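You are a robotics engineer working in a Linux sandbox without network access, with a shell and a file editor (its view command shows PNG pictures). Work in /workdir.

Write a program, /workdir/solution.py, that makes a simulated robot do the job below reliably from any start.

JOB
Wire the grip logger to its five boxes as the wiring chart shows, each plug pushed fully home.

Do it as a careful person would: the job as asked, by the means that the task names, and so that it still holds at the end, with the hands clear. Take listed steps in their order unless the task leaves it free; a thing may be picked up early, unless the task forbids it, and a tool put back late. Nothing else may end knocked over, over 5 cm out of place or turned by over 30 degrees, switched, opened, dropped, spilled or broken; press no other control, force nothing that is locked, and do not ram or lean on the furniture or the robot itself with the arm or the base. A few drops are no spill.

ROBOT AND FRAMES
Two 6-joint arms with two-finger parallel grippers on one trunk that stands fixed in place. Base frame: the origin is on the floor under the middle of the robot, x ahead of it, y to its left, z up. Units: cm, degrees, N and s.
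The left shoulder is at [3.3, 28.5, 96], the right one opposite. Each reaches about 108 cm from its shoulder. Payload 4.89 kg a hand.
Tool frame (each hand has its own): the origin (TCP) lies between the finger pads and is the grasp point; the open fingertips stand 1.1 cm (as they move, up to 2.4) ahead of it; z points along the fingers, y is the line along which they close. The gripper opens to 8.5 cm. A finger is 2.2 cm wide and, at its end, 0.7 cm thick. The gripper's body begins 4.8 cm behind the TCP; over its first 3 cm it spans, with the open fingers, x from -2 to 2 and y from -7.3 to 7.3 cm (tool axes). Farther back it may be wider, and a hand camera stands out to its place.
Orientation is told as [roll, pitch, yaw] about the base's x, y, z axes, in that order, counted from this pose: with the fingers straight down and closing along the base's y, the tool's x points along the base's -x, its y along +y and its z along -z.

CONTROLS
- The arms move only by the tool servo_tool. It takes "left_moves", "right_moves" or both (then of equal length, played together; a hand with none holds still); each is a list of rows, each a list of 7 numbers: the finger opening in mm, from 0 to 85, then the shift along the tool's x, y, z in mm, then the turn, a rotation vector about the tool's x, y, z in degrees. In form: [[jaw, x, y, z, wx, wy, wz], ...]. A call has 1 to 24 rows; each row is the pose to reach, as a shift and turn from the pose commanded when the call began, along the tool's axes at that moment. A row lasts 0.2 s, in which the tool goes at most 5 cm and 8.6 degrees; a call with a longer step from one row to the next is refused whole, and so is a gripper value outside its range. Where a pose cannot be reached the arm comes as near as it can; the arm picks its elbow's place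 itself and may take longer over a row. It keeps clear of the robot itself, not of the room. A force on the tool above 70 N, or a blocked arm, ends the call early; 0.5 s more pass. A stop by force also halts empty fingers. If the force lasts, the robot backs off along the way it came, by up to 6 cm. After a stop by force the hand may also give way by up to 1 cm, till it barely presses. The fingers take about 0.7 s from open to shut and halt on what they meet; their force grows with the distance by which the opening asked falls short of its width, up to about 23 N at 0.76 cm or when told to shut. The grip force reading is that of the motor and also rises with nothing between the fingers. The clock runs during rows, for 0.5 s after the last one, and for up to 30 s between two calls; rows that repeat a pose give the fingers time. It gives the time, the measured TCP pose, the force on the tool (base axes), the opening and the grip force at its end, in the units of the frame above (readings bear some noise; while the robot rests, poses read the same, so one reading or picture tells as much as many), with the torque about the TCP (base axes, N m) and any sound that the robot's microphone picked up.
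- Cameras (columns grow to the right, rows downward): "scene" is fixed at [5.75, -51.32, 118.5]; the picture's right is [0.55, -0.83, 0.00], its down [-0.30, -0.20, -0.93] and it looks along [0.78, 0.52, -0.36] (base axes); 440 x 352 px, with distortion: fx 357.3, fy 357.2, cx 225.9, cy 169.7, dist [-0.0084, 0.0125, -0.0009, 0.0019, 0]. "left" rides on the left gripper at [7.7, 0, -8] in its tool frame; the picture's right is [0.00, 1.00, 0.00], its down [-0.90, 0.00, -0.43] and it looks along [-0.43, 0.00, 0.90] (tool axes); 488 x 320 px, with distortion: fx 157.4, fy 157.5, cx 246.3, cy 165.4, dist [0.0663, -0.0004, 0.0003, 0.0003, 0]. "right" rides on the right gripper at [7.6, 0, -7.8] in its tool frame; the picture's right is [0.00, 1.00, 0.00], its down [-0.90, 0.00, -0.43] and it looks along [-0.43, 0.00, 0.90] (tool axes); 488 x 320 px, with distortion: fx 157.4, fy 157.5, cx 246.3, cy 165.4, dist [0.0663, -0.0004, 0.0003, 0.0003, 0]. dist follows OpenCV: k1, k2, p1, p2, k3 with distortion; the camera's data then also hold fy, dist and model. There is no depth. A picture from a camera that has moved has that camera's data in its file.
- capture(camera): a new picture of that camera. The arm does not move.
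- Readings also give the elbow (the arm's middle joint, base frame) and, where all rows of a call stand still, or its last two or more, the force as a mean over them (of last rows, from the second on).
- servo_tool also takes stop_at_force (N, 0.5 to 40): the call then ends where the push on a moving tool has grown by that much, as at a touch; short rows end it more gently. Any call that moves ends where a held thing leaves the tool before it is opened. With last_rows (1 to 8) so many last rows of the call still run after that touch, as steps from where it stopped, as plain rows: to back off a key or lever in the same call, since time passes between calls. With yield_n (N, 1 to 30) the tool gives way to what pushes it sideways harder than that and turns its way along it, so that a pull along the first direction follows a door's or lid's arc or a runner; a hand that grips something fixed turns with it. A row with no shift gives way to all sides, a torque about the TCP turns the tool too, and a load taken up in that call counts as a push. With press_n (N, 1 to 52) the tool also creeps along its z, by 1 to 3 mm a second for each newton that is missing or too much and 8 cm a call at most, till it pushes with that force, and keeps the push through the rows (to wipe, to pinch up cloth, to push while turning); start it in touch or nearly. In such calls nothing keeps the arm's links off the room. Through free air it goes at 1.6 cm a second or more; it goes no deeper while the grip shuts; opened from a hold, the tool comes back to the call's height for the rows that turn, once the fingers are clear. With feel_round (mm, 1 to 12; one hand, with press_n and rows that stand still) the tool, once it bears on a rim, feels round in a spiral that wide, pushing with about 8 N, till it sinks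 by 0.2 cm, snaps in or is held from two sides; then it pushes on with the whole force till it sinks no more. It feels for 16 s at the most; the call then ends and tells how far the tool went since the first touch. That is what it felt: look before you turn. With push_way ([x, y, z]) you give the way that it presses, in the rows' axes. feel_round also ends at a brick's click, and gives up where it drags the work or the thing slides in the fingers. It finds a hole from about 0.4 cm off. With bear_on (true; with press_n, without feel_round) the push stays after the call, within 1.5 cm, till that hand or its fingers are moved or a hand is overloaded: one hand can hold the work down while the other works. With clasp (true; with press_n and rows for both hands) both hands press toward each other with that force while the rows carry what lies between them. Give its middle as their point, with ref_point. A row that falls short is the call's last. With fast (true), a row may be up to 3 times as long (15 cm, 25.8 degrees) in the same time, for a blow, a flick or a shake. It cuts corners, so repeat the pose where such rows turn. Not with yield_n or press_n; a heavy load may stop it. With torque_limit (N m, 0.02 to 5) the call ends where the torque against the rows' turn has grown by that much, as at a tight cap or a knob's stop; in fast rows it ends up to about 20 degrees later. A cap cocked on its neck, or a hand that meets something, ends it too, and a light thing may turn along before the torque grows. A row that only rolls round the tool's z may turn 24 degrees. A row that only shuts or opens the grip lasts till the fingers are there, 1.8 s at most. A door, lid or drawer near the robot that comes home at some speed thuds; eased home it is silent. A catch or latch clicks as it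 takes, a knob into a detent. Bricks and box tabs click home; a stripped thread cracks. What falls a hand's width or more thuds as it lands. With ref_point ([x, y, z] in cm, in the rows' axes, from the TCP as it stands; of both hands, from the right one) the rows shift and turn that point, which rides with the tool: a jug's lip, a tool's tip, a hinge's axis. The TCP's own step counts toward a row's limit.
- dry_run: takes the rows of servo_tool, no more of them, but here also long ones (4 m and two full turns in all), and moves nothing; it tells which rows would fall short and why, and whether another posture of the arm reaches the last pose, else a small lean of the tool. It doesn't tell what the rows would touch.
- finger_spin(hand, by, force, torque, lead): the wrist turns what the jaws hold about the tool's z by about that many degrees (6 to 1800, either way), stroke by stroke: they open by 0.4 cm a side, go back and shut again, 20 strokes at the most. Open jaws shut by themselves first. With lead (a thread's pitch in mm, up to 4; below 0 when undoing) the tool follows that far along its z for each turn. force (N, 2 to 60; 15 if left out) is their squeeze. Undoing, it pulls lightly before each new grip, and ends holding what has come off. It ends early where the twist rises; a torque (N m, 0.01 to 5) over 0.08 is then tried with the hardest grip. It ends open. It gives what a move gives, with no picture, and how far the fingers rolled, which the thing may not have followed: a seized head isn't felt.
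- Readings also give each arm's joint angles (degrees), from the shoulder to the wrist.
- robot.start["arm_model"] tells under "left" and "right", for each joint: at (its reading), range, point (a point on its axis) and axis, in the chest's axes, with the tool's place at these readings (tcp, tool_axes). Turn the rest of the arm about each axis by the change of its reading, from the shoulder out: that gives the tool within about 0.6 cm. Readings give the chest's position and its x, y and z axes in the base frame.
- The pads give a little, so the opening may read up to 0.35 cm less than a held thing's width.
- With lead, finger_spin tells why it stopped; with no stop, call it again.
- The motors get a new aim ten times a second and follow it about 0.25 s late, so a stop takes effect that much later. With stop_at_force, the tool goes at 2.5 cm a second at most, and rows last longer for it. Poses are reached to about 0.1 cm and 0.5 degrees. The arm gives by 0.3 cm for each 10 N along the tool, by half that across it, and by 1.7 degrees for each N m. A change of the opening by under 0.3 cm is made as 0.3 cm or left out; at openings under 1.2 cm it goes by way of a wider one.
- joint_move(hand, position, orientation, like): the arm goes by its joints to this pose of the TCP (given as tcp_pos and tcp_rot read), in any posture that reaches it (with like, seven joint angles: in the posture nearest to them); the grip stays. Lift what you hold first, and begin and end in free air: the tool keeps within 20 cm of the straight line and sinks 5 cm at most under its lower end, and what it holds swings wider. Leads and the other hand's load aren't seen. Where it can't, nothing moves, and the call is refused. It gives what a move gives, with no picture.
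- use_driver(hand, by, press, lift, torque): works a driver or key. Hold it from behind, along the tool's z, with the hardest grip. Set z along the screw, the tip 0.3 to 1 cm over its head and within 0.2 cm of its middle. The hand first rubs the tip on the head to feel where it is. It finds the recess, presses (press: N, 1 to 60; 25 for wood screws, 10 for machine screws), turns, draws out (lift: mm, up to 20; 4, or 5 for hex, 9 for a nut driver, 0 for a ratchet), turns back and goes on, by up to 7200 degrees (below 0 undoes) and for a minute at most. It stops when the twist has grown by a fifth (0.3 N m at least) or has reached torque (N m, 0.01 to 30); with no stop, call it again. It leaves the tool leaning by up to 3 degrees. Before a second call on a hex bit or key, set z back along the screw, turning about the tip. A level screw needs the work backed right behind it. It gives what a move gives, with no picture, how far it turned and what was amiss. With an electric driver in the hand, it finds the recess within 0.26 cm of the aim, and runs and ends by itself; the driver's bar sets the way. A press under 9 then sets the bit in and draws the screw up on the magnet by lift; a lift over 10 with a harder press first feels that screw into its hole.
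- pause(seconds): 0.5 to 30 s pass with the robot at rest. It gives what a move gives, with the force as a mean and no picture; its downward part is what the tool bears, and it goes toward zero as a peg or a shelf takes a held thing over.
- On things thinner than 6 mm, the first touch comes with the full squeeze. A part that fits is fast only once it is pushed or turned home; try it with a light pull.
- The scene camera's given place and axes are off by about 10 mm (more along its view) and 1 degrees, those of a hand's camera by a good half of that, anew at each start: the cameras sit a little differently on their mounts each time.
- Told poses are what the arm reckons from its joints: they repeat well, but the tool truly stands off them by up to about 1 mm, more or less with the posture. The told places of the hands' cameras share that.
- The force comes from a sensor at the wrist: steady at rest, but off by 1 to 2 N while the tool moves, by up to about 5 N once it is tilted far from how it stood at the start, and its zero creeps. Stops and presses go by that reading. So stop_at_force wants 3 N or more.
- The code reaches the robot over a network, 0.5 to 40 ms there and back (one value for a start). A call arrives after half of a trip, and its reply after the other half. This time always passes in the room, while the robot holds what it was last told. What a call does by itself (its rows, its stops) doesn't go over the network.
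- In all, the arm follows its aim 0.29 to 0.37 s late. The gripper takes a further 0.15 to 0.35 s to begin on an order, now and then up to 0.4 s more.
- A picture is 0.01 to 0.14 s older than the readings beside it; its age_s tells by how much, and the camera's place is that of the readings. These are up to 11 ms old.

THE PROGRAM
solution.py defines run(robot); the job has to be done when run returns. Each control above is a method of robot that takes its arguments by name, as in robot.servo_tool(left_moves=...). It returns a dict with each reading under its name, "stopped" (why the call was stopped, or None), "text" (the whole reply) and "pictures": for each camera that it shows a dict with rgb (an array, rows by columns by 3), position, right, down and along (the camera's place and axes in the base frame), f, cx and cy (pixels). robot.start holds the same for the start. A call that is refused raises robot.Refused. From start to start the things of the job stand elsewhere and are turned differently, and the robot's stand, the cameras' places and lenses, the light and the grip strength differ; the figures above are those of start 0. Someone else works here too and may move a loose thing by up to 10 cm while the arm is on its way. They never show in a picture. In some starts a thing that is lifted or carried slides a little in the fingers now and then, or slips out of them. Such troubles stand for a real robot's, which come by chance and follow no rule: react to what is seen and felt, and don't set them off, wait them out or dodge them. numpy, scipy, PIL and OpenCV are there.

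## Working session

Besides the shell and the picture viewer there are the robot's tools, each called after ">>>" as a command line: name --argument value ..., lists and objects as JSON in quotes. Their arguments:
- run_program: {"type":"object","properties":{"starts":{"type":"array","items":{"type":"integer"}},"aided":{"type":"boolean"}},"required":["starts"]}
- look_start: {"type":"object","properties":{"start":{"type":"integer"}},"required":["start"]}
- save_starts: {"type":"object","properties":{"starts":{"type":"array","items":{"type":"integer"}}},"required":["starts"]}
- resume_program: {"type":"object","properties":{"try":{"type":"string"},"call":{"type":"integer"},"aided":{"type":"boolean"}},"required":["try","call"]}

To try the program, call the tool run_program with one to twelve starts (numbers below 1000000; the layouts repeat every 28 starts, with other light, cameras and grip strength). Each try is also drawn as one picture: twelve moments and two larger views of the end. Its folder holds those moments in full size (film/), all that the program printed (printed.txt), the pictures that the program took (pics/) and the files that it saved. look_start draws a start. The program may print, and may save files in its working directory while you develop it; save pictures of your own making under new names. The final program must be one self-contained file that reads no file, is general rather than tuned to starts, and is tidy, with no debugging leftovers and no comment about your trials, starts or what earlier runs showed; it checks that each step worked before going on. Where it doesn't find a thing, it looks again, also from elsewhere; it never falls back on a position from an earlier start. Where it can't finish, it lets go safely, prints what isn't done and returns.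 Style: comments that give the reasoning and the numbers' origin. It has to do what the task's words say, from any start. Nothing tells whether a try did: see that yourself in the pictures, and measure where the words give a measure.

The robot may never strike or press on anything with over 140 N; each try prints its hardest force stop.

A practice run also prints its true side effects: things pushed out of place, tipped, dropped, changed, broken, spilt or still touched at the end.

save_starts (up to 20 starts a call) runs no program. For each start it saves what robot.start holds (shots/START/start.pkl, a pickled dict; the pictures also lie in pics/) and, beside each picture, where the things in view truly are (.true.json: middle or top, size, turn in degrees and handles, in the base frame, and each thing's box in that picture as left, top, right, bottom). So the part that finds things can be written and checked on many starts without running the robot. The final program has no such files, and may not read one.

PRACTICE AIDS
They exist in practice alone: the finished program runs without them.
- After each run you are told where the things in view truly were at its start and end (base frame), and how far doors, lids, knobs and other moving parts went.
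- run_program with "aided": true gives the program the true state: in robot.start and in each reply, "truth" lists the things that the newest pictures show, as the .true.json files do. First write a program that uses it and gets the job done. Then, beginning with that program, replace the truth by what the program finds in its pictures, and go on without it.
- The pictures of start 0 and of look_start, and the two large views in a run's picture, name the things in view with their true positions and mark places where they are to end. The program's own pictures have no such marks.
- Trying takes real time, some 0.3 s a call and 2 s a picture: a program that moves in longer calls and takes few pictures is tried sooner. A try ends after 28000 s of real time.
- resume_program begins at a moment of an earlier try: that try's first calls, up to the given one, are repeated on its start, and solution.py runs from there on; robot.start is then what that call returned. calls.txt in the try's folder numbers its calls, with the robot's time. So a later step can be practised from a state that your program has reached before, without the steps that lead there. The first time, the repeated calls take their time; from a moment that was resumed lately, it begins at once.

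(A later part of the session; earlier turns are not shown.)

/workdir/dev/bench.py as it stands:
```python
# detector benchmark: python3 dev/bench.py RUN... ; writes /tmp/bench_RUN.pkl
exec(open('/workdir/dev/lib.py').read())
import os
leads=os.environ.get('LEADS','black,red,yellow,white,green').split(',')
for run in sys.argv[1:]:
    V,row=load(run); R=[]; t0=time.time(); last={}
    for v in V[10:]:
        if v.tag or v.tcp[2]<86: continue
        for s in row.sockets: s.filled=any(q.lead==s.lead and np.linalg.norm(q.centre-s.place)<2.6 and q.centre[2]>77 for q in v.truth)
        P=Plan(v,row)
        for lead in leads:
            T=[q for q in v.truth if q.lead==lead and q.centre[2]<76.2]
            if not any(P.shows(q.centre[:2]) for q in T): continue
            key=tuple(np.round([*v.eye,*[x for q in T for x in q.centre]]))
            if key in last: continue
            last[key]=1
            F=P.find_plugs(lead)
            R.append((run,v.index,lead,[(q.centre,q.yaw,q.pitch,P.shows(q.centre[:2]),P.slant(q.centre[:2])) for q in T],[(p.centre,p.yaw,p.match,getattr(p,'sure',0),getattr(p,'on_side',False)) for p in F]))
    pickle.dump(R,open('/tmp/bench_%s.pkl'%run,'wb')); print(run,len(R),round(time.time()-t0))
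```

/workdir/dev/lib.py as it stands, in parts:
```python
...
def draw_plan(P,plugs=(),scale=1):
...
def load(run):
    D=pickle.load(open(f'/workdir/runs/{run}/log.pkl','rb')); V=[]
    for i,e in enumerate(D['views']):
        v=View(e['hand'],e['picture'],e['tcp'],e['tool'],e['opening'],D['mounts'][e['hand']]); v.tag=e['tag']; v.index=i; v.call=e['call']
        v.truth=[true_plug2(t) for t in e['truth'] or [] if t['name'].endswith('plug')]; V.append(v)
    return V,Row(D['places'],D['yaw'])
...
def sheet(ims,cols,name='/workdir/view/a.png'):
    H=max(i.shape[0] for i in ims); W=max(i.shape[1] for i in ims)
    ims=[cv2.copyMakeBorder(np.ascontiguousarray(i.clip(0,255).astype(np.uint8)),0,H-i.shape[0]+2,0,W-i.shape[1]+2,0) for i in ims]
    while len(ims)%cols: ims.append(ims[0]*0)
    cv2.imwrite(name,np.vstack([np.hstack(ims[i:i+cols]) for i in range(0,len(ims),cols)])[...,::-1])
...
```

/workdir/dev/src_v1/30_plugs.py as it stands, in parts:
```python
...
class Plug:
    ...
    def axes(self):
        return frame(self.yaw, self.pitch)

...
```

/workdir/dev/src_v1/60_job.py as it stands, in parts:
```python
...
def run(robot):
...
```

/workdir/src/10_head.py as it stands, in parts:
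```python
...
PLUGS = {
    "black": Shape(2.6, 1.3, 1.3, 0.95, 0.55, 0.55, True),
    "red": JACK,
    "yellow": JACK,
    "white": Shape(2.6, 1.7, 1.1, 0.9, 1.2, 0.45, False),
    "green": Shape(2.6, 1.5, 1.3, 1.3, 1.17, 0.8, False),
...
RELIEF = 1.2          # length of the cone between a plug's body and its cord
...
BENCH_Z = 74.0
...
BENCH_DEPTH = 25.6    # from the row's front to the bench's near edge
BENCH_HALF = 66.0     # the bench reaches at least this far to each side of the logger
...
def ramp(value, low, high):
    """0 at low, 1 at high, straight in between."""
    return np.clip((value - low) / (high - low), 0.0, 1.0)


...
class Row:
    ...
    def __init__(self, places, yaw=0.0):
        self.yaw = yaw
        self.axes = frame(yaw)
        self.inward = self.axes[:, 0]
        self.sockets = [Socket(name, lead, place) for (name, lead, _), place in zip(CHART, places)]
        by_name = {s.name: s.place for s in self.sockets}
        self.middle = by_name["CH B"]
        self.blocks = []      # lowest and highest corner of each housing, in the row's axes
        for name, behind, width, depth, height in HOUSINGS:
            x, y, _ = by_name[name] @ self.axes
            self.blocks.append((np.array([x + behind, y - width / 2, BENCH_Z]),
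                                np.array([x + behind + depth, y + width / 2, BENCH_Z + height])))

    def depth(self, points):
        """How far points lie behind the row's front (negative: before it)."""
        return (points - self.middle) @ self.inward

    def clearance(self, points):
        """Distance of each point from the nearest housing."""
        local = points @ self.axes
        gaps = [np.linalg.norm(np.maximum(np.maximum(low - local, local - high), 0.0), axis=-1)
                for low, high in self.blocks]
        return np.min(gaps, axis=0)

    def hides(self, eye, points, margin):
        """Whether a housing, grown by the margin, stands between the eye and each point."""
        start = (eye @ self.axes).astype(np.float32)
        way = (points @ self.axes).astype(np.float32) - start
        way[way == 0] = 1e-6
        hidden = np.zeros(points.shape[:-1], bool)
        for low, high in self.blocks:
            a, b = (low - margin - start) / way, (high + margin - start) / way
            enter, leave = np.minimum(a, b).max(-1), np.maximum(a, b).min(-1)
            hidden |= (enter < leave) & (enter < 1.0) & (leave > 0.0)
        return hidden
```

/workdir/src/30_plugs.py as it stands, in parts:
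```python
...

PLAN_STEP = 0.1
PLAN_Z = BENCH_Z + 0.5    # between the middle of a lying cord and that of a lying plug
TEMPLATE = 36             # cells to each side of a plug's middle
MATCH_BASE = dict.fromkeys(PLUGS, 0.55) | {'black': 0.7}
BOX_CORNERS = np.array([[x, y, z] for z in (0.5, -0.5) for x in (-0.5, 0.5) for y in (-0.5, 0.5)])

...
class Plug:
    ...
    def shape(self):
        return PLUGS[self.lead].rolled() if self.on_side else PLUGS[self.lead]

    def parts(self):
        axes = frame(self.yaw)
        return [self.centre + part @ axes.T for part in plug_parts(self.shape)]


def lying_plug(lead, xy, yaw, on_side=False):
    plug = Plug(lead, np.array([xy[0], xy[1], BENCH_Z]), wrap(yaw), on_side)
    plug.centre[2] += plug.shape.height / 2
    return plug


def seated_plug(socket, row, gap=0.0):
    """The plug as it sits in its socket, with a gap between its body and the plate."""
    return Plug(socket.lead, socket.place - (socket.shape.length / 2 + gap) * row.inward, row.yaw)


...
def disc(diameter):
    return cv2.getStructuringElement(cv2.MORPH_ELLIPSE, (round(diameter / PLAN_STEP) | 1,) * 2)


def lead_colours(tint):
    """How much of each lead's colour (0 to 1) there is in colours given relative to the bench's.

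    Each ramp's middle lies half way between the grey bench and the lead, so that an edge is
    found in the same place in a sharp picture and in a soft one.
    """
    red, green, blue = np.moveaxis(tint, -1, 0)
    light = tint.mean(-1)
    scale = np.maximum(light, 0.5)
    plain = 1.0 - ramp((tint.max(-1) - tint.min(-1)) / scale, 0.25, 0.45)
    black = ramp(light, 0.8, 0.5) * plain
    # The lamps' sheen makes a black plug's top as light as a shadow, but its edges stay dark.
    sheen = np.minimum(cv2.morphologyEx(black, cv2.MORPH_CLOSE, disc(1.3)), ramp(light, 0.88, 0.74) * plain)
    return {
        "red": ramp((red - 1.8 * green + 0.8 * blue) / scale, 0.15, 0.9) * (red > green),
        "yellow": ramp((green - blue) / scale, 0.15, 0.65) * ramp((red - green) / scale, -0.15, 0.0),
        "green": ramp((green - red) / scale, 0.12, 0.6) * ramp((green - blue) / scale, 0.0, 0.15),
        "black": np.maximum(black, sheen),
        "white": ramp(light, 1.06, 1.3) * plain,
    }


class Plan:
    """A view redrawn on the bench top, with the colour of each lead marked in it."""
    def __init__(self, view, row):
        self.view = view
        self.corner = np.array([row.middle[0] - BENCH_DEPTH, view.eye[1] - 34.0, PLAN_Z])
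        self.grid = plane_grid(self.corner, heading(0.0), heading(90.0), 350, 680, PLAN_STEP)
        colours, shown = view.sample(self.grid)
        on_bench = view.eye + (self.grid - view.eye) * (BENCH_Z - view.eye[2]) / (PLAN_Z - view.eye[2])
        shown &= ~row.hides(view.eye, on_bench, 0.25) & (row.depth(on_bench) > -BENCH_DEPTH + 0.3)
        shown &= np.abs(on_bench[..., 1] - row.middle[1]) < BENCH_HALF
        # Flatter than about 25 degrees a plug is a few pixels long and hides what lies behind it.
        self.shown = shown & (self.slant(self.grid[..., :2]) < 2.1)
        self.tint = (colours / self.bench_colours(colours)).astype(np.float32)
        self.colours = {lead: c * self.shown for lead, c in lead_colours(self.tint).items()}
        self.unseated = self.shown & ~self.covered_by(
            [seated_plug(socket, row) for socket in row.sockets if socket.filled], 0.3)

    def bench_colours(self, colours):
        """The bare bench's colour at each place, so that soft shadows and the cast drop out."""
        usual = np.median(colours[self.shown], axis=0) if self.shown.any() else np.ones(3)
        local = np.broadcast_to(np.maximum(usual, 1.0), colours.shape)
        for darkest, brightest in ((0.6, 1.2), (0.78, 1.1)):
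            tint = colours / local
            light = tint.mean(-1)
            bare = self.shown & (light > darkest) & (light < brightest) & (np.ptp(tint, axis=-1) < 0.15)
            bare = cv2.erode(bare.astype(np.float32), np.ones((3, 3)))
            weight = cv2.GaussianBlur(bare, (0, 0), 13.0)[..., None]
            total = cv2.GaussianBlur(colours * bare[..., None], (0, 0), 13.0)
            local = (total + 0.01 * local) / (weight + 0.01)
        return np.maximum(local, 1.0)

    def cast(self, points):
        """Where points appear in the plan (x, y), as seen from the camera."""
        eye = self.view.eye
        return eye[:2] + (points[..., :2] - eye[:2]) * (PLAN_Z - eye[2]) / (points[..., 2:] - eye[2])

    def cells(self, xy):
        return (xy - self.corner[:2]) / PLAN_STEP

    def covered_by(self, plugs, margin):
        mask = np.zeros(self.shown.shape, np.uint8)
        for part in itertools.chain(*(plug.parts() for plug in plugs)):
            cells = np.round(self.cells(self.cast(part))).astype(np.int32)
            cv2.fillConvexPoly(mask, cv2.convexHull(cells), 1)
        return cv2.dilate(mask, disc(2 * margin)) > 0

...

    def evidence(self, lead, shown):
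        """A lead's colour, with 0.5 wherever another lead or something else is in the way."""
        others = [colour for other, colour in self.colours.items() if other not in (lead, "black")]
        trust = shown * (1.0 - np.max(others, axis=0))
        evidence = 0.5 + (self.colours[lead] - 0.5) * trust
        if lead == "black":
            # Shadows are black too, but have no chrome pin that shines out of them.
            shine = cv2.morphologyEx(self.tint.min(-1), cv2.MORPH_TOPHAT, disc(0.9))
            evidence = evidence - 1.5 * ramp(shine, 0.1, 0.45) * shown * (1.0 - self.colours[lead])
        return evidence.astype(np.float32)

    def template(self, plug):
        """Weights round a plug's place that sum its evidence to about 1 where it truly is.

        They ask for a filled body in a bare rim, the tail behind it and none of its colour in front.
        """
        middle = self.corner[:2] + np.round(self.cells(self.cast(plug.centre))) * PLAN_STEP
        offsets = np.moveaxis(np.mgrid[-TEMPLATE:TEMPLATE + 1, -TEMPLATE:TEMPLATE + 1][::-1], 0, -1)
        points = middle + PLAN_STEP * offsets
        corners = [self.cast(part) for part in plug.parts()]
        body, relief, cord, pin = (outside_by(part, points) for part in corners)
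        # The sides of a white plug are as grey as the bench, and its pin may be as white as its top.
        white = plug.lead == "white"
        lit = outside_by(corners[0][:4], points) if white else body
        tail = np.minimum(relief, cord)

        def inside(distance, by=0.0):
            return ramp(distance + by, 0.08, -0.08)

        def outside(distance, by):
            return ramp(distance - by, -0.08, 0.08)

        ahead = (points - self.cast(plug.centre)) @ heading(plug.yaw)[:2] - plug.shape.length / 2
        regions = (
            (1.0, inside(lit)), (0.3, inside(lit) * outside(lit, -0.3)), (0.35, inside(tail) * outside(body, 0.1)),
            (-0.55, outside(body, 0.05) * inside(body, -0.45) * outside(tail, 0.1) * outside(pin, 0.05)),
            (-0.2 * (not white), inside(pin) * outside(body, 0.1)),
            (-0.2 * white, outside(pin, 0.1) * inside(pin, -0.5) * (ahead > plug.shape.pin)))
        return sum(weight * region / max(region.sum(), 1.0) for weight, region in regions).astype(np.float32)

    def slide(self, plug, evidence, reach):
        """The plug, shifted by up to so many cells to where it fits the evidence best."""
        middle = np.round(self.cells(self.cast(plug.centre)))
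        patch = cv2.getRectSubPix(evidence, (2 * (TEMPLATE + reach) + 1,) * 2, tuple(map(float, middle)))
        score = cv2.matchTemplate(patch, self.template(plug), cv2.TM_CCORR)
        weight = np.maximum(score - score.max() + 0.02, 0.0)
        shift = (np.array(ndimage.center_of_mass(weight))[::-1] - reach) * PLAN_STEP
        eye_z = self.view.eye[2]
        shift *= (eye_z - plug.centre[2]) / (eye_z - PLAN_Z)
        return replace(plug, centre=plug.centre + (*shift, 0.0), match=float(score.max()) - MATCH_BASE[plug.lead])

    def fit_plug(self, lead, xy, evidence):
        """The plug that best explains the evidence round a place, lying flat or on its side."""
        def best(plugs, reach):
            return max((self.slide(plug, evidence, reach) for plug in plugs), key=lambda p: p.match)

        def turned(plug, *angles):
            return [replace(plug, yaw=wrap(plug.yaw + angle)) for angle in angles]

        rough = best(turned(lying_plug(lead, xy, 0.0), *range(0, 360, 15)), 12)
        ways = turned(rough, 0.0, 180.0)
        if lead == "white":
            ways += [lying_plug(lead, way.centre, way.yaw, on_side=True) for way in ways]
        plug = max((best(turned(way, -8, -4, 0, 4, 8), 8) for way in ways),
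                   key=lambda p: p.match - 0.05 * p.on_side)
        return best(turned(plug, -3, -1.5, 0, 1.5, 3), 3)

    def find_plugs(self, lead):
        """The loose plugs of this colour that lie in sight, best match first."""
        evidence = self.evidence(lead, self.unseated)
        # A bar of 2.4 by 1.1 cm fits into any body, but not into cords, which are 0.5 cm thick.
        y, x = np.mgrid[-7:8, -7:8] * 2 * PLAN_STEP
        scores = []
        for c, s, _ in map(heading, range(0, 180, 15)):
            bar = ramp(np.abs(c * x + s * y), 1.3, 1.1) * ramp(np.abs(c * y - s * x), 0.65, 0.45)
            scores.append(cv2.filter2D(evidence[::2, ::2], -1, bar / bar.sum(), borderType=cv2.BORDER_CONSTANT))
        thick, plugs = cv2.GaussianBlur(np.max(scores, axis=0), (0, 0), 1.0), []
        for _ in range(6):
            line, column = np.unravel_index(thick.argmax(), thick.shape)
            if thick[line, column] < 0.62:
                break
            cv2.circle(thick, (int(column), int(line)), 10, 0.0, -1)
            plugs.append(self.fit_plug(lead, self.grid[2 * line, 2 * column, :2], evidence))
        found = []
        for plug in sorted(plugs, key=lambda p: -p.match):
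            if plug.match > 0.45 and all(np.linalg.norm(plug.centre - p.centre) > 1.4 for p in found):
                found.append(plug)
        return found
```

View /workdir/view/a.png

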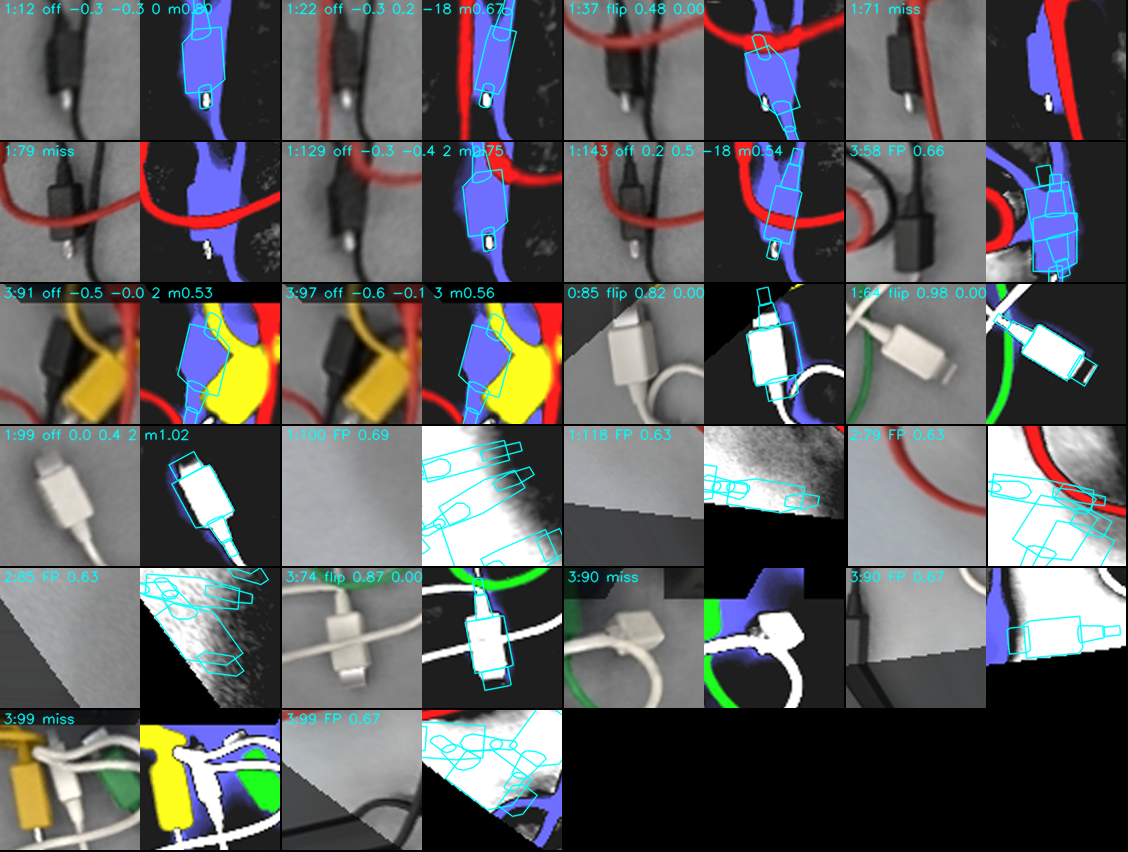

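```bash
cd /workdir; export OMP_NUM_THREADS=1 OPENBLAS_NUM_THREADS=1; python3 - <<'EOF'
p='/workdir/src/30_plugs.py'; s=open(p).read()
i=s.index("    def bench_colours"); j=s.index("    def cast")
s=s[:i]+'''    def bench_colours(self, colours):
        """The bare bench's colour at each place, so that soft shadows and the cast drop out."""
        usual = np.median(colours[self.shown], axis=0) if self.shown.any() else np.ones(3)
        usual = np.maximum(usual, 1.0)

        def spread(bare, spot, fallback):
            bare = cv2.erode((bare & self.shown).astype(np.float32), disc(spot))
            both = np.dstack([colours * bare[..., None], bare])
            small = cv2.GaussianBlur(cv2.resize(both, None, fx=0.2, fy=0.2, interpolation=cv2.INTER_AREA), (0, 0), 2.6)
            both = cv2.resize(small, bare.shape[::-1])
            return np.maximum((both[..., :3] + 0.003 * fallback) / (both[..., 3:] + 0.003), 1.0)

        # First from even grey areas that are wider than any plug, then from all that looks like those.
        tint = cv2.GaussianBlur(colours / usual, (0, 0), 1.5)
        light = tint.mean(-1)
        even = cv2.morphologyEx(light, cv2.MORPH_GRADIENT, disc(0.5)) < 0.1 * light
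        local = spread(even & (light > 0.55) & (np.ptp(tint, axis=-1) < 0.15), 1.5, usual)
        tint = colours / local
        return spread((np.abs(tint.mean(-1) - 0.95) < 0.17) & (np.ptp(tint, axis=-1) < 0.15), 0.3, local)

'''+s[j:]
s=s.replace('''    def fit_plug(self, lead, xy, evidence):
        """The plug that best explains the evidence round a place, lying flat or on its side."""''','''    def fit_plug(self, guess, evidence):
        """The plug near a guess that best explains the evidence, either way round, flat or on its side."""''')
s=s.replace('''        rough = best(turned(lying_plug(lead, xy, 0.0), *range(0, 360, 15)), 12)
        ways = turned(rough, 0.0, 180.0)
        if lead == "white":
            ways += [lying_plug(lead, way.centre, way.yaw, on_side=True) for way in ways]
        plug = max((best(turned(way, -8, -4, 0, 4, 8), 8) for way in ways),
                   key=lambda p: p.match - 0.05 * p.on_side)
        return best(turned(plug, -3, -1.5, 0, 1.5, 3), 3)
''','''        ways = [best(turned(way, -30, -15, 0, 15, 30), 14) for way in turned(guess, 0, 180)]
        if guess.lead == "white":
            ways += [lying_plug("white", way.centre, way.yaw, on_side=True) for way in ways]
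        plug = max((best(turned(way, -6, 0, 6), 8) for way in ways), key=lambda p: p.match - 0.05 * p.on_side)
        return best(turned(plug, -4, -2, 0, 2, 4), 3)
''')
s=s.replace("plugs.append(self.fit_plug(lead, self.grid[2 * line, 2 * column, :2], evidence))","""yaw = 15.0 * np.argmax([score[line, column] for score in scores])
            plugs.append(self.fit_plug(lying_plug(lead, self.grid[2 * line, 2 * column], yaw), evidence))""")
s=s.replace("black = ramp(light, 0.8, 0.5) * plain","black = ramp(light, *BLK) * plain").replace("np.maximum(black, sheen)","np.maximum(black, SHEEN * sheen)")
s=s.replace("PLAN_STEP = 0.1\n","import os; BLK=eval(os.environ.get('BLK','0.8,0.5')); SHEEN=float(os.environ.get('SHEEN',1))\nPLAN_STEP = 0.1\n")
open(p,'w').write(s)
EOF
b(){ (python3 dev/bench.py 009_start0 009_start2 & python3 dev/bench.py 009_start1 009_start3; wait) | tr '\n' ' '; echo; }
export LEADS=black; for v in "0.8,0.5 1" "0.85,0.35 0.9" "0.8,0.3 0.75"; do set -- $v; export BLK=$1 SHEEN=$2; echo $v; b; python3 dev/bench_rep.py; done
```

```text
0.8,0.5 1
009_start0 12 64 009_start2 17 49 009_start1 25 78 009_start3 30 82 
black n 120 miss 5 flip 5 off 19 mean [-0.07 -0.06 -0.41] sd [0.1  0.11 1.16] match pct [0.47 0.68 0.8 ] FP 26 [0.68 0.65 0.6  0.59 0.59 0.59]
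0.85,0.35 0.9
009_start0 12 63 009_start2 17 43 009_start1 25 69 009_start3 30 63 
black n 120 miss 18 flip 0 off 13 mean [-0.09 -0.05 -0.54] sd [0.1  0.1  1.05] match pct [0.48 0.64 0.71] FP 8 [0.55 0.54 0.53 0.52 0.51 0.49]
0.8,0.3 0.75
009_start0 12 58 009_start2 17 39 009_start1 25 64 009_start3 30 62 
black n 120 miss 30 flip 0 off 9 mean [-0.1  -0.04 -0.76] sd [0.11 0.1  1.07] match pct [0.51 0.57 0.63] FP 2 [0.46 0.46]
```

```bash
cd /workdir; export OMP_NUM_THREADS=1 OPENBLAS_NUM_THREADS=1; python3 - <<'EOF'
p='/workdir/src/30_plugs.py'; s=open(p).read()
s=s.replace("import os; BLK=eval(os.environ.get('BLK','0.8,0.5')); SHEEN=float(os.environ.get('SHEEN',1))\n","")
s=s.replace("ramp(light, *BLK)","ramp(light, 0.82, 0.33)").replace("SHEEN * sheen","0.85 * sheen")
s=s.replace("MATCH_BASE = dict.fromkeys(PLUGS, 0.55) | {'black': 0.7}\n","").replace("float(score.max()) - MATCH_BASE[plug.lead]","float(score.max()) - 0.55")
s=s.replace("if thick[line, column] < 0.62:","if thick[line, column] < 0.56:")
open(p,'w').write(s)
EOF
(python3 dev/bench.py 009_start0 009_start2 & python3 dev/bench.py 009_start1 009_start3; wait) | tr '\n' ' '; echo; python3 dev/bench_rep.py miss,flip,FP
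```

```text
009_start0 115 142 009_start2 62 74 009_start1 80 114 009_start3 116 155 
black n 120 miss 1 flip 4 off 17 mean [-0.09 -0.05 -0.4 ] sd [0.11 0.11 1.2 ] match pct [0.52 0.7  0.81] FP 26 [0.67 0.66 0.65 0.65 0.64 0.62]
red n 51 miss 0 flip 2 off 0 mean [-0.04 -0.01 -0.11] sd [0.12 0.11 0.57] match pct [0.69 0.78 0.81] FP 0 []
yellow n 82 miss 0 flip 0 off 20 mean [-0.11 -0.02  0.24] sd [0.09 0.13 1.16] match pct [0.7  0.78 0.85] FP 8 [0.67 0.55 0.54 0.49 0.48 0.48]
white n 134 miss 6 flip 5 off 3 mean [-0.06  0.05  0.23] sd [0.07 0.13 0.95] match pct [0.67 0.88 0.93] FP 18 [0.78 0.64 0.59 0.54 0.53 0.51]
green n 109 miss 7 flip 0 off 2 mean [-0.07  0.05 -0.07] sd [0.1  0.1  0.85] match pct [0.55 0.67 0.78] FP 0 []
35
```

View /workdir/view/a.png

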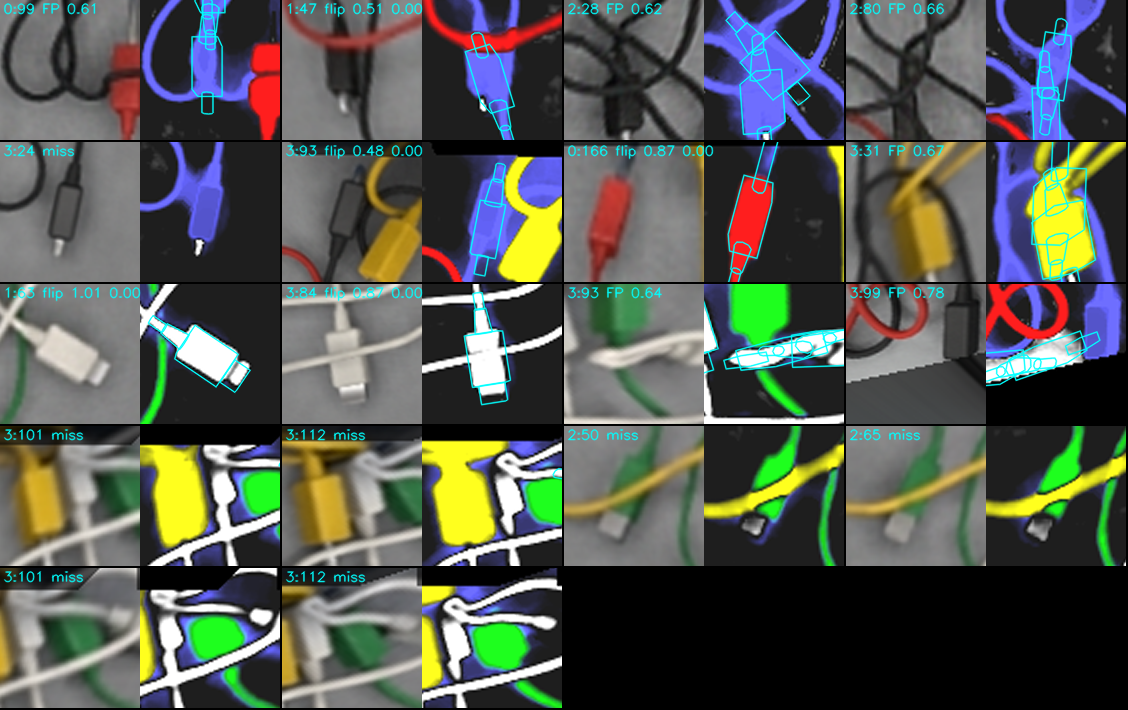

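```bash
cd /workdir; export OMP_NUM_THREADS=1 OPENBLAS_NUM_THREADS=1; python3 - <<'EOF'
p='/workdir/src/30_plugs.py'; s=open(p).read()
i=s.index("    def evidence"); j=s.index("    def template")
s=s[:i]+'''    def evidence(self, lead, shown):
        """A lead's colour, with 0.5 wherever another lead or something else is in the way."""
        colour = self.colours[lead]
        others = np.max([c for other, c in self.colours.items() if other not in (lead, "black")], axis=0)
        hidden = np.maximum(cv2.dilate(others, disc(0.3)), ~shown)
        evidence = np.maximum(colour * shown, 0.5 * hidden)
        if lead == "black":
            # Shadows are black too, but have no chrome pin that shines out of them.
            grey = self.tint.min(-1)
            shine = ramp(cv2.morphologyEx(grey, cv2.MORPH_TOPHAT, disc(0.9)), 0.1, 0.45) * ramp(grey, 0.75, 0.95)
            evidence = evidence - 1.5 * shine * shown
        return evidence.astype(np.float32)

'''+s[j:]
open(p,'w').write(s)
EOF
(python3 dev/bench.py 009_start0 009_start2 & python3 dev/bench.py 009_start1 009_start3; wait) | tr '\n' ' '; echo; python3 dev/bench_rep.py off
```

```text
009_start0 115 137 009_start2 62 89 009_start1 80 108 009_start3 116 176 
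black n 120 miss 2 flip 6 off 14 mean [-0.09 -0.05 -0.66] sd [0.1  0.11 1.21] match pct [0.54 0.69 0.78] FP 33 [0.68 0.67 0.66 0.65 0.65 0.64]
red n 51 miss 0 flip 2 off 1 mean [-0.02  0.01  0.12] sd [0.1 0.1 0.9] match pct [0.67 0.75 0.79] FP 0 []
yellow n 82 miss 0 flip 0 off 20 mean [-0.1  -0.04  0.82] sd [0.1  0.14 1.46] match pct [0.68 0.76 0.83] FP 8 [0.67 0.55 0.54 0.49 0.48 0.48]
white n 134 miss 6 flip 6 off 3 mean [-0.07  0.05  0.32] sd [0.07 0.13 0.92] match pct [0.66 0.88 0.93] FP 20 [0.77 0.63 0.58 0.56 0.54 0.53]
green n 109 miss 7 flip 0 off 3 mean [-0.06  0.05  0.2 ] sd [0.1  0.1  0.65] match pct [0.55 0.68 0.77] FP 0 []
41
```

View /workdir/view/a.png

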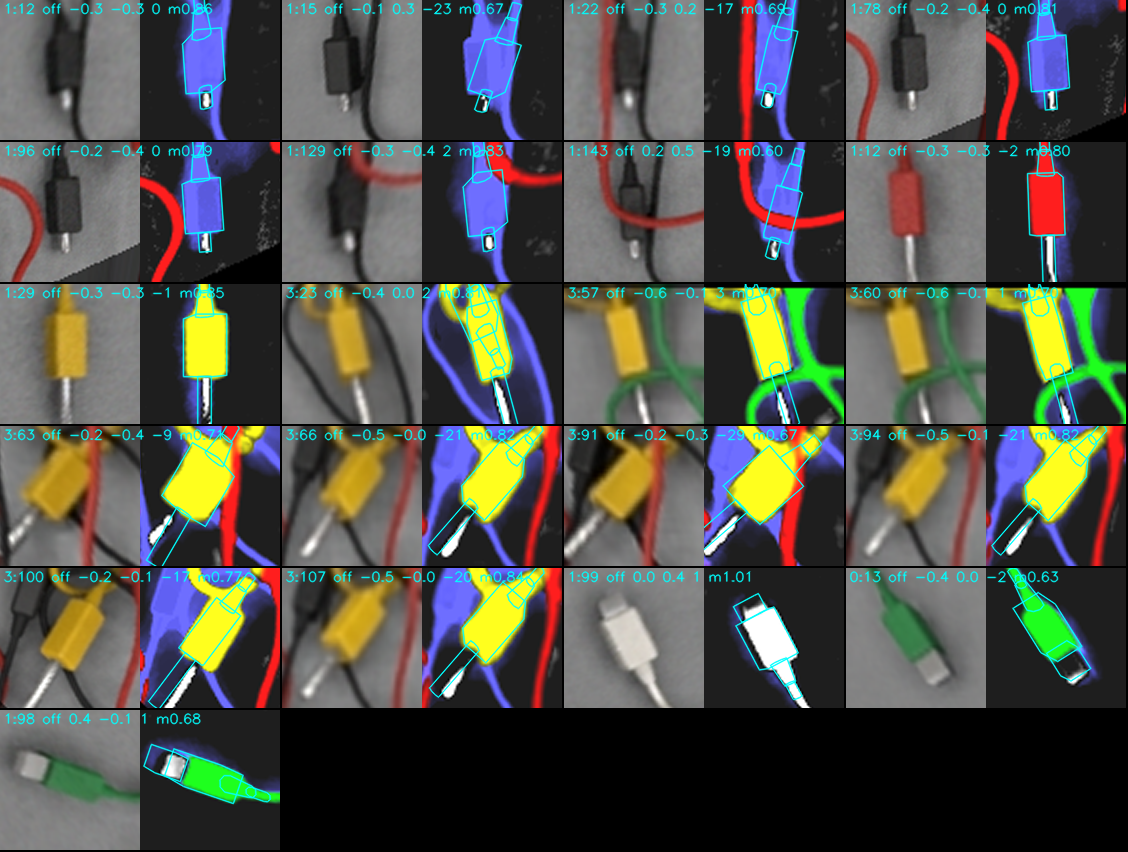

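```bash
cd /workdir; export OMP_NUM_THREADS=1 OPENBLAS_NUM_THREADS=1; python3 - <<'EOF'
p='/workdir/src/30_plugs.py'; s=open(p).read()
s=s.replace("0.85 * sheen","0.7 * sheen").replace("ramp(light, 0.88, 0.74)","ramp(light, 0.84, 0.72)")
s=s.replace("ramp((green - red) / scale, 0.12, 0.6)","ramp((green - red) / scale, 0.1, 0.46)")
s=s.replace("if thick[line, column] < 0.56:","if thick[line, column] < 0.55:")
open(p,'w').write(s)
EOF
export LEADS=black,green; (python3 dev/bench.py 009_start0 009_start2 & python3 dev/bench.py 009_start1 009_start3; wait) | tr '\n' ' '; echo; python3 dev/bench_rep.py off,miss,flip
```

```text
009_start0 42 87 009_start2 30 69 009_start1 42 89 009_start3 55 119 
black n 120 miss 4 flip 4 off 11 mean [-0.08 -0.05 -0.67] sd [0.11 0.11 1.16] match pct [0.54 0.65 0.75] FP 27 [0.66 0.65 0.65 0.63 0.61 0.6 ]
green n 109 miss 1 flip 0 off 3 mean [-0.08  0.05  0.07] sd [0.11 0.1  0.68] match pct [0.56 0.75 0.86] FP 6 [0.69 0.52 0.49 0.47 0.46 0.45]
23
```

View /workdir/view/a.png

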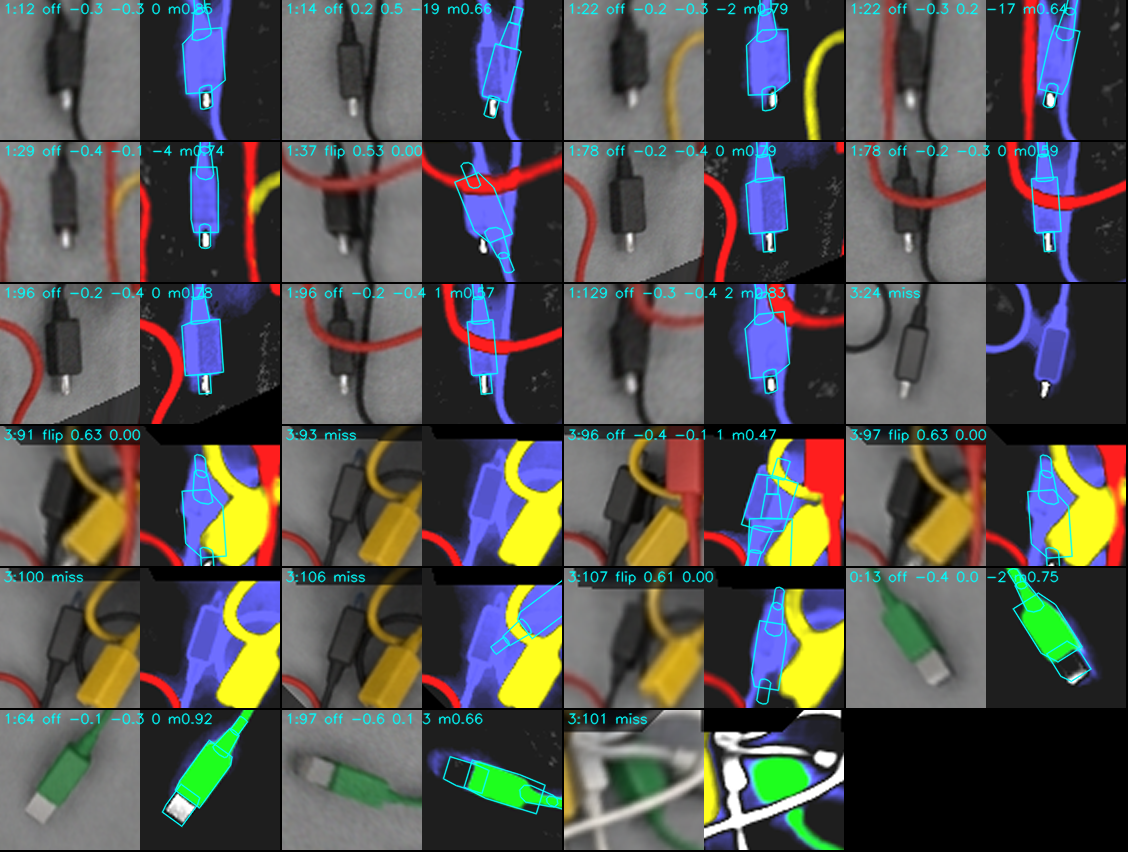

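```bash
cd /workdir; export OMP_NUM_THREADS=1 OPENBLAS_NUM_THREADS=1; cat > /tmp/t.py <<'EOF'
exec(open('/workdir/dev/lib.py').read())
V,row=load('009_start3'); v=V[24]
for s in row.sockets: s.filled=any(q.lead==s.lead and np.linalg.norm(q.centre-s.place)<2.6 and q.centre[2]>77 for q in v.truth)
t=time.time(); P=Plan(v,row); print(time.time()-t)
o=Plan.fit_plug
def f(self,g,e):
    p=o(self,g,e); print(g.centre,p.centre,p.yaw,p.match); return p
Plan.fit_plug=f
t=time.time(); F=P.find_plugs('black'); print(time.time()-t,[(q.centre,q.yaw) for q in v.truth if q.lead=='black'])
a,b=draw_plan(P,F,1); e=P.evidence('black',P.unseated); e=np.dstack([e*170+80]*3).transpose(1,0,2)[::-1,::-1]
sheet([a,e],1)
EOF
python3 /tmp/t.py
```

```text
1.1651315689086914
[73.06  5.   74.65] [73.21  4.94 74.65] -66.0 0.32695777416229244
0.6533050537109375 [(array([71.88,  4.53, 74.6 ]), 168.0), (array([85.22, 11.8 , 77.7 ]), 0.0)]
```

View /workdir/view/a.png

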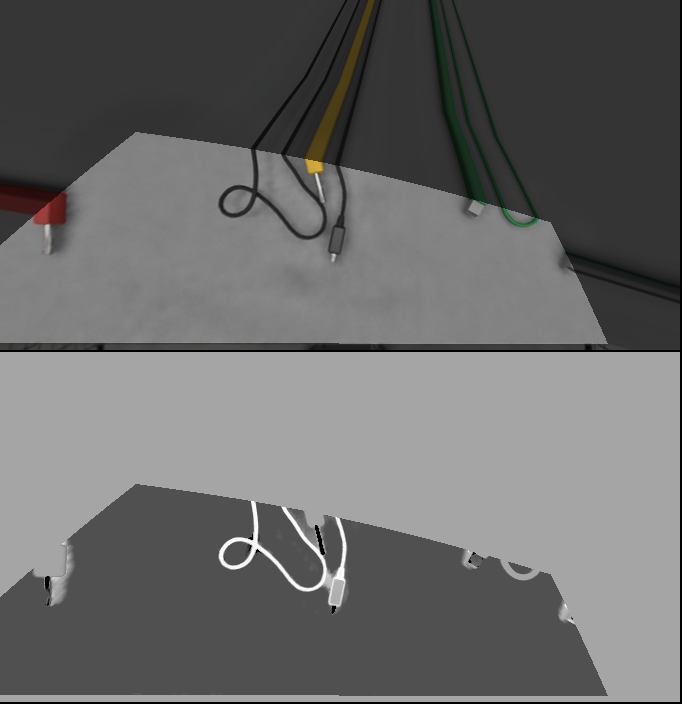

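```bash
cd /workdir; export OMP_NUM_THREADS=1 OPENBLAS_NUM_THREADS=1; python3 - <<'EOF'
p='/workdir/src/30_plugs.py'; s=open(p).read()
s=s.replace('''        ways = [best(turned(way, -30, -15, 0, 15, 30), 14) for way in turned(guess, 0, 180)]
''','''        ways = turned(best(turned(guess, *range(0, 360, 18)), 15), 0, 180)
''').replace("best(turned(way, -6, 0, 6), 8)","best(turned(way, -7, 0, 7), 9)")
s=s.replace("""            yaw = 15.0 * np.argmax([score[line, column] for score in scores])
""","").replace("self.grid[2 * line, 2 * column], yaw)","self.grid[2 * line, 2 * column], 0.0)")
open(p,'w').write(s)
p='/workdir/src/10_head.py'; s=open(p).read()
i=s.index("    def hides")
s=s[:i].rstrip()+'\n'
s=s.replace("""        self.blocks = []      # lowest and highest corner of each housing, in the row's axes
""","""        self.housings = []    # the lowest and the highest corner of each, in the row's axes
""").replace("self.blocks.append((np.array([x + behind, y - width / 2, BENCH_Z]),\n                                np","self.housings.append((np.array([x + behind, y - width / 2, BENCH_Z]),\n                                  np")
i=s.index("    def clearance")
s=s[:i]+'''    def clearance(self, points):
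        """Distance of each point from the nearest housing or seated plug, with what is under that."""
        blocks = list(self.housings)
        for socket in self.sockets:
            if socket.filled:
                shape, (x, y, z) = socket.shape, socket.place @ self.axes
                blocks.append((np.array([x - shape.length - RELIEF, y - shape.width / 2, BENCH_Z]),
                               np.array([x, y + shape.width / 2, z + shape.height / 2])))
        local = points @ self.axes
        return np.min([np.linalg.norm(np.maximum(np.maximum(low - local, local - high), 0.0), axis=-1)
                       for low, high in blocks], axis=0)
'''
open(p,'w').write(s)
p='/workdir/src/30_plugs.py'; s=open(p).read()
s=s.replace("""        shown &= ~row.hides(view.eye, on_bench, 0.25) & (row.depth(on_bench) > -BENCH_DEPTH + 0.3)
        shown &= np.abs(on_bench[..., 1] - row.middle[1]) < BENCH_HALF
""","""        shown &= (row.depth(on_bench) > -BENCH_DEPTH + 0.3) & (np.abs(on_bench[..., 1] - row.middle[1]) < BENCH_HALF)
        housings = [((low + high) / 2 + BOX_CORNERS * (high - low)) @ row.axes.T for low, high in row.housings]
        shown &= ~self.covered_by(housings, 0.3)
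""")
s=s.replace("""        self.unseated = self.shown & ~self.covered_by(
            [seated_plug(socket, row) for socket in row.sockets if socket.filled], 0.3)
""","""        self.unseated = self.shown & ~self.covered_by(
            [part for socket in row.sockets if socket.filled for part in seated_plug(socket, row).parts()], 0.3)
""")
s=s.replace("""    def covered_by(self, plugs, margin):
        mask = np.zeros(self.shown.shape, np.uint8)
        for part in itertools.chain(*(plug.parts() for plug in plugs)):
""","""    def covered_by(self, solids, margin):
        \"\"\"The cells that convex solids, given by their corners, hide from the camera.\"\"\"
        mask = np.zeros(self.grid.shape[:2], np.uint8)
        for part in solids:
""")
s=s.replace("(points[..., 2:] - eye[2])","np.minimum(points[..., 2:] - eye[2], -1.0)")
open(p,'w').write(s)
EOF
cat >> /tmp/t.py <<'EOF'
import cProfile,pstats
cProfile.run("P=Plan(v,row); P.find_plugs('black')",'/tmp/prof'); pstats.Stats('/tmp/prof').sort_stats('cumtime').print_stats(14)
EOF
python3 /tmp/t.py | grep -v '^$' | cut -c1-140
```

```text
0.4134533405303955
[73.06  5.   74.65] [71.9   4.65 74.65] 169.0 0.570132565498352
0.4598851203918457 [(array([71.88,  4.53, 74.6 ]), 168.0), (array([85.22, 11.8 , 77.7 ]), 0.0)]
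[73.06  5.   74.65] [71.9   4.65 74.65] 169.0 0.570132565498352
Fri Dec 25 04:06:08 2026    /tmp/prof
         14897 function calls (14703 primitive calls) in 0.795 seconds
   Ordered by: cumulative time
   List reduced from 215 to 14 due to restriction <14>
   ncalls  tottime  percall  cumtime  percall filename:lineno(function)
        1    0.000    0.000    0.795    0.795 {built-in method builtins.exec}
        1    0.001    0.001    0.795    0.795 <string>:1(<module>)
        1    0.002    0.002    0.479    0.479 /workdir/src/30_plugs.py:225(find_plugs)
        1    0.015    0.015    0.315    0.315 /workdir/src/30_plugs.py:92(__init__)
        1    0.000    0.000    0.254    0.254 /tmp/t.py:6(f)
        1    0.000    0.000    0.254    0.254 /workdir/src/30_plugs.py:211(fit_plug)
    197/9    0.000    0.000    0.254    0.028 {built-in method builtins.max}
        4    0.000    0.000    0.253    0.063 /workdir/src/30_plugs.py:213(best)
       35    0.000    0.000    0.253    0.007 /workdir/src/30_plugs.py:214(<genexpr>)
       31    0.004    0.000    0.253    0.008 /workdir/src/30_plugs.py:200(slide)
       12    0.191    0.016    0.191    0.016 {filter2D}
      746    0.157    0.000    0.157    0.000 {method 'reduce' of 'numpy.ufunc' objects}
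       31    0.122    0.004    0.122    0.004 {matchTemplate}
       31    0.007    0.000    0.117    0.004 /workdir/src/30_plugs.py:171(template)
```

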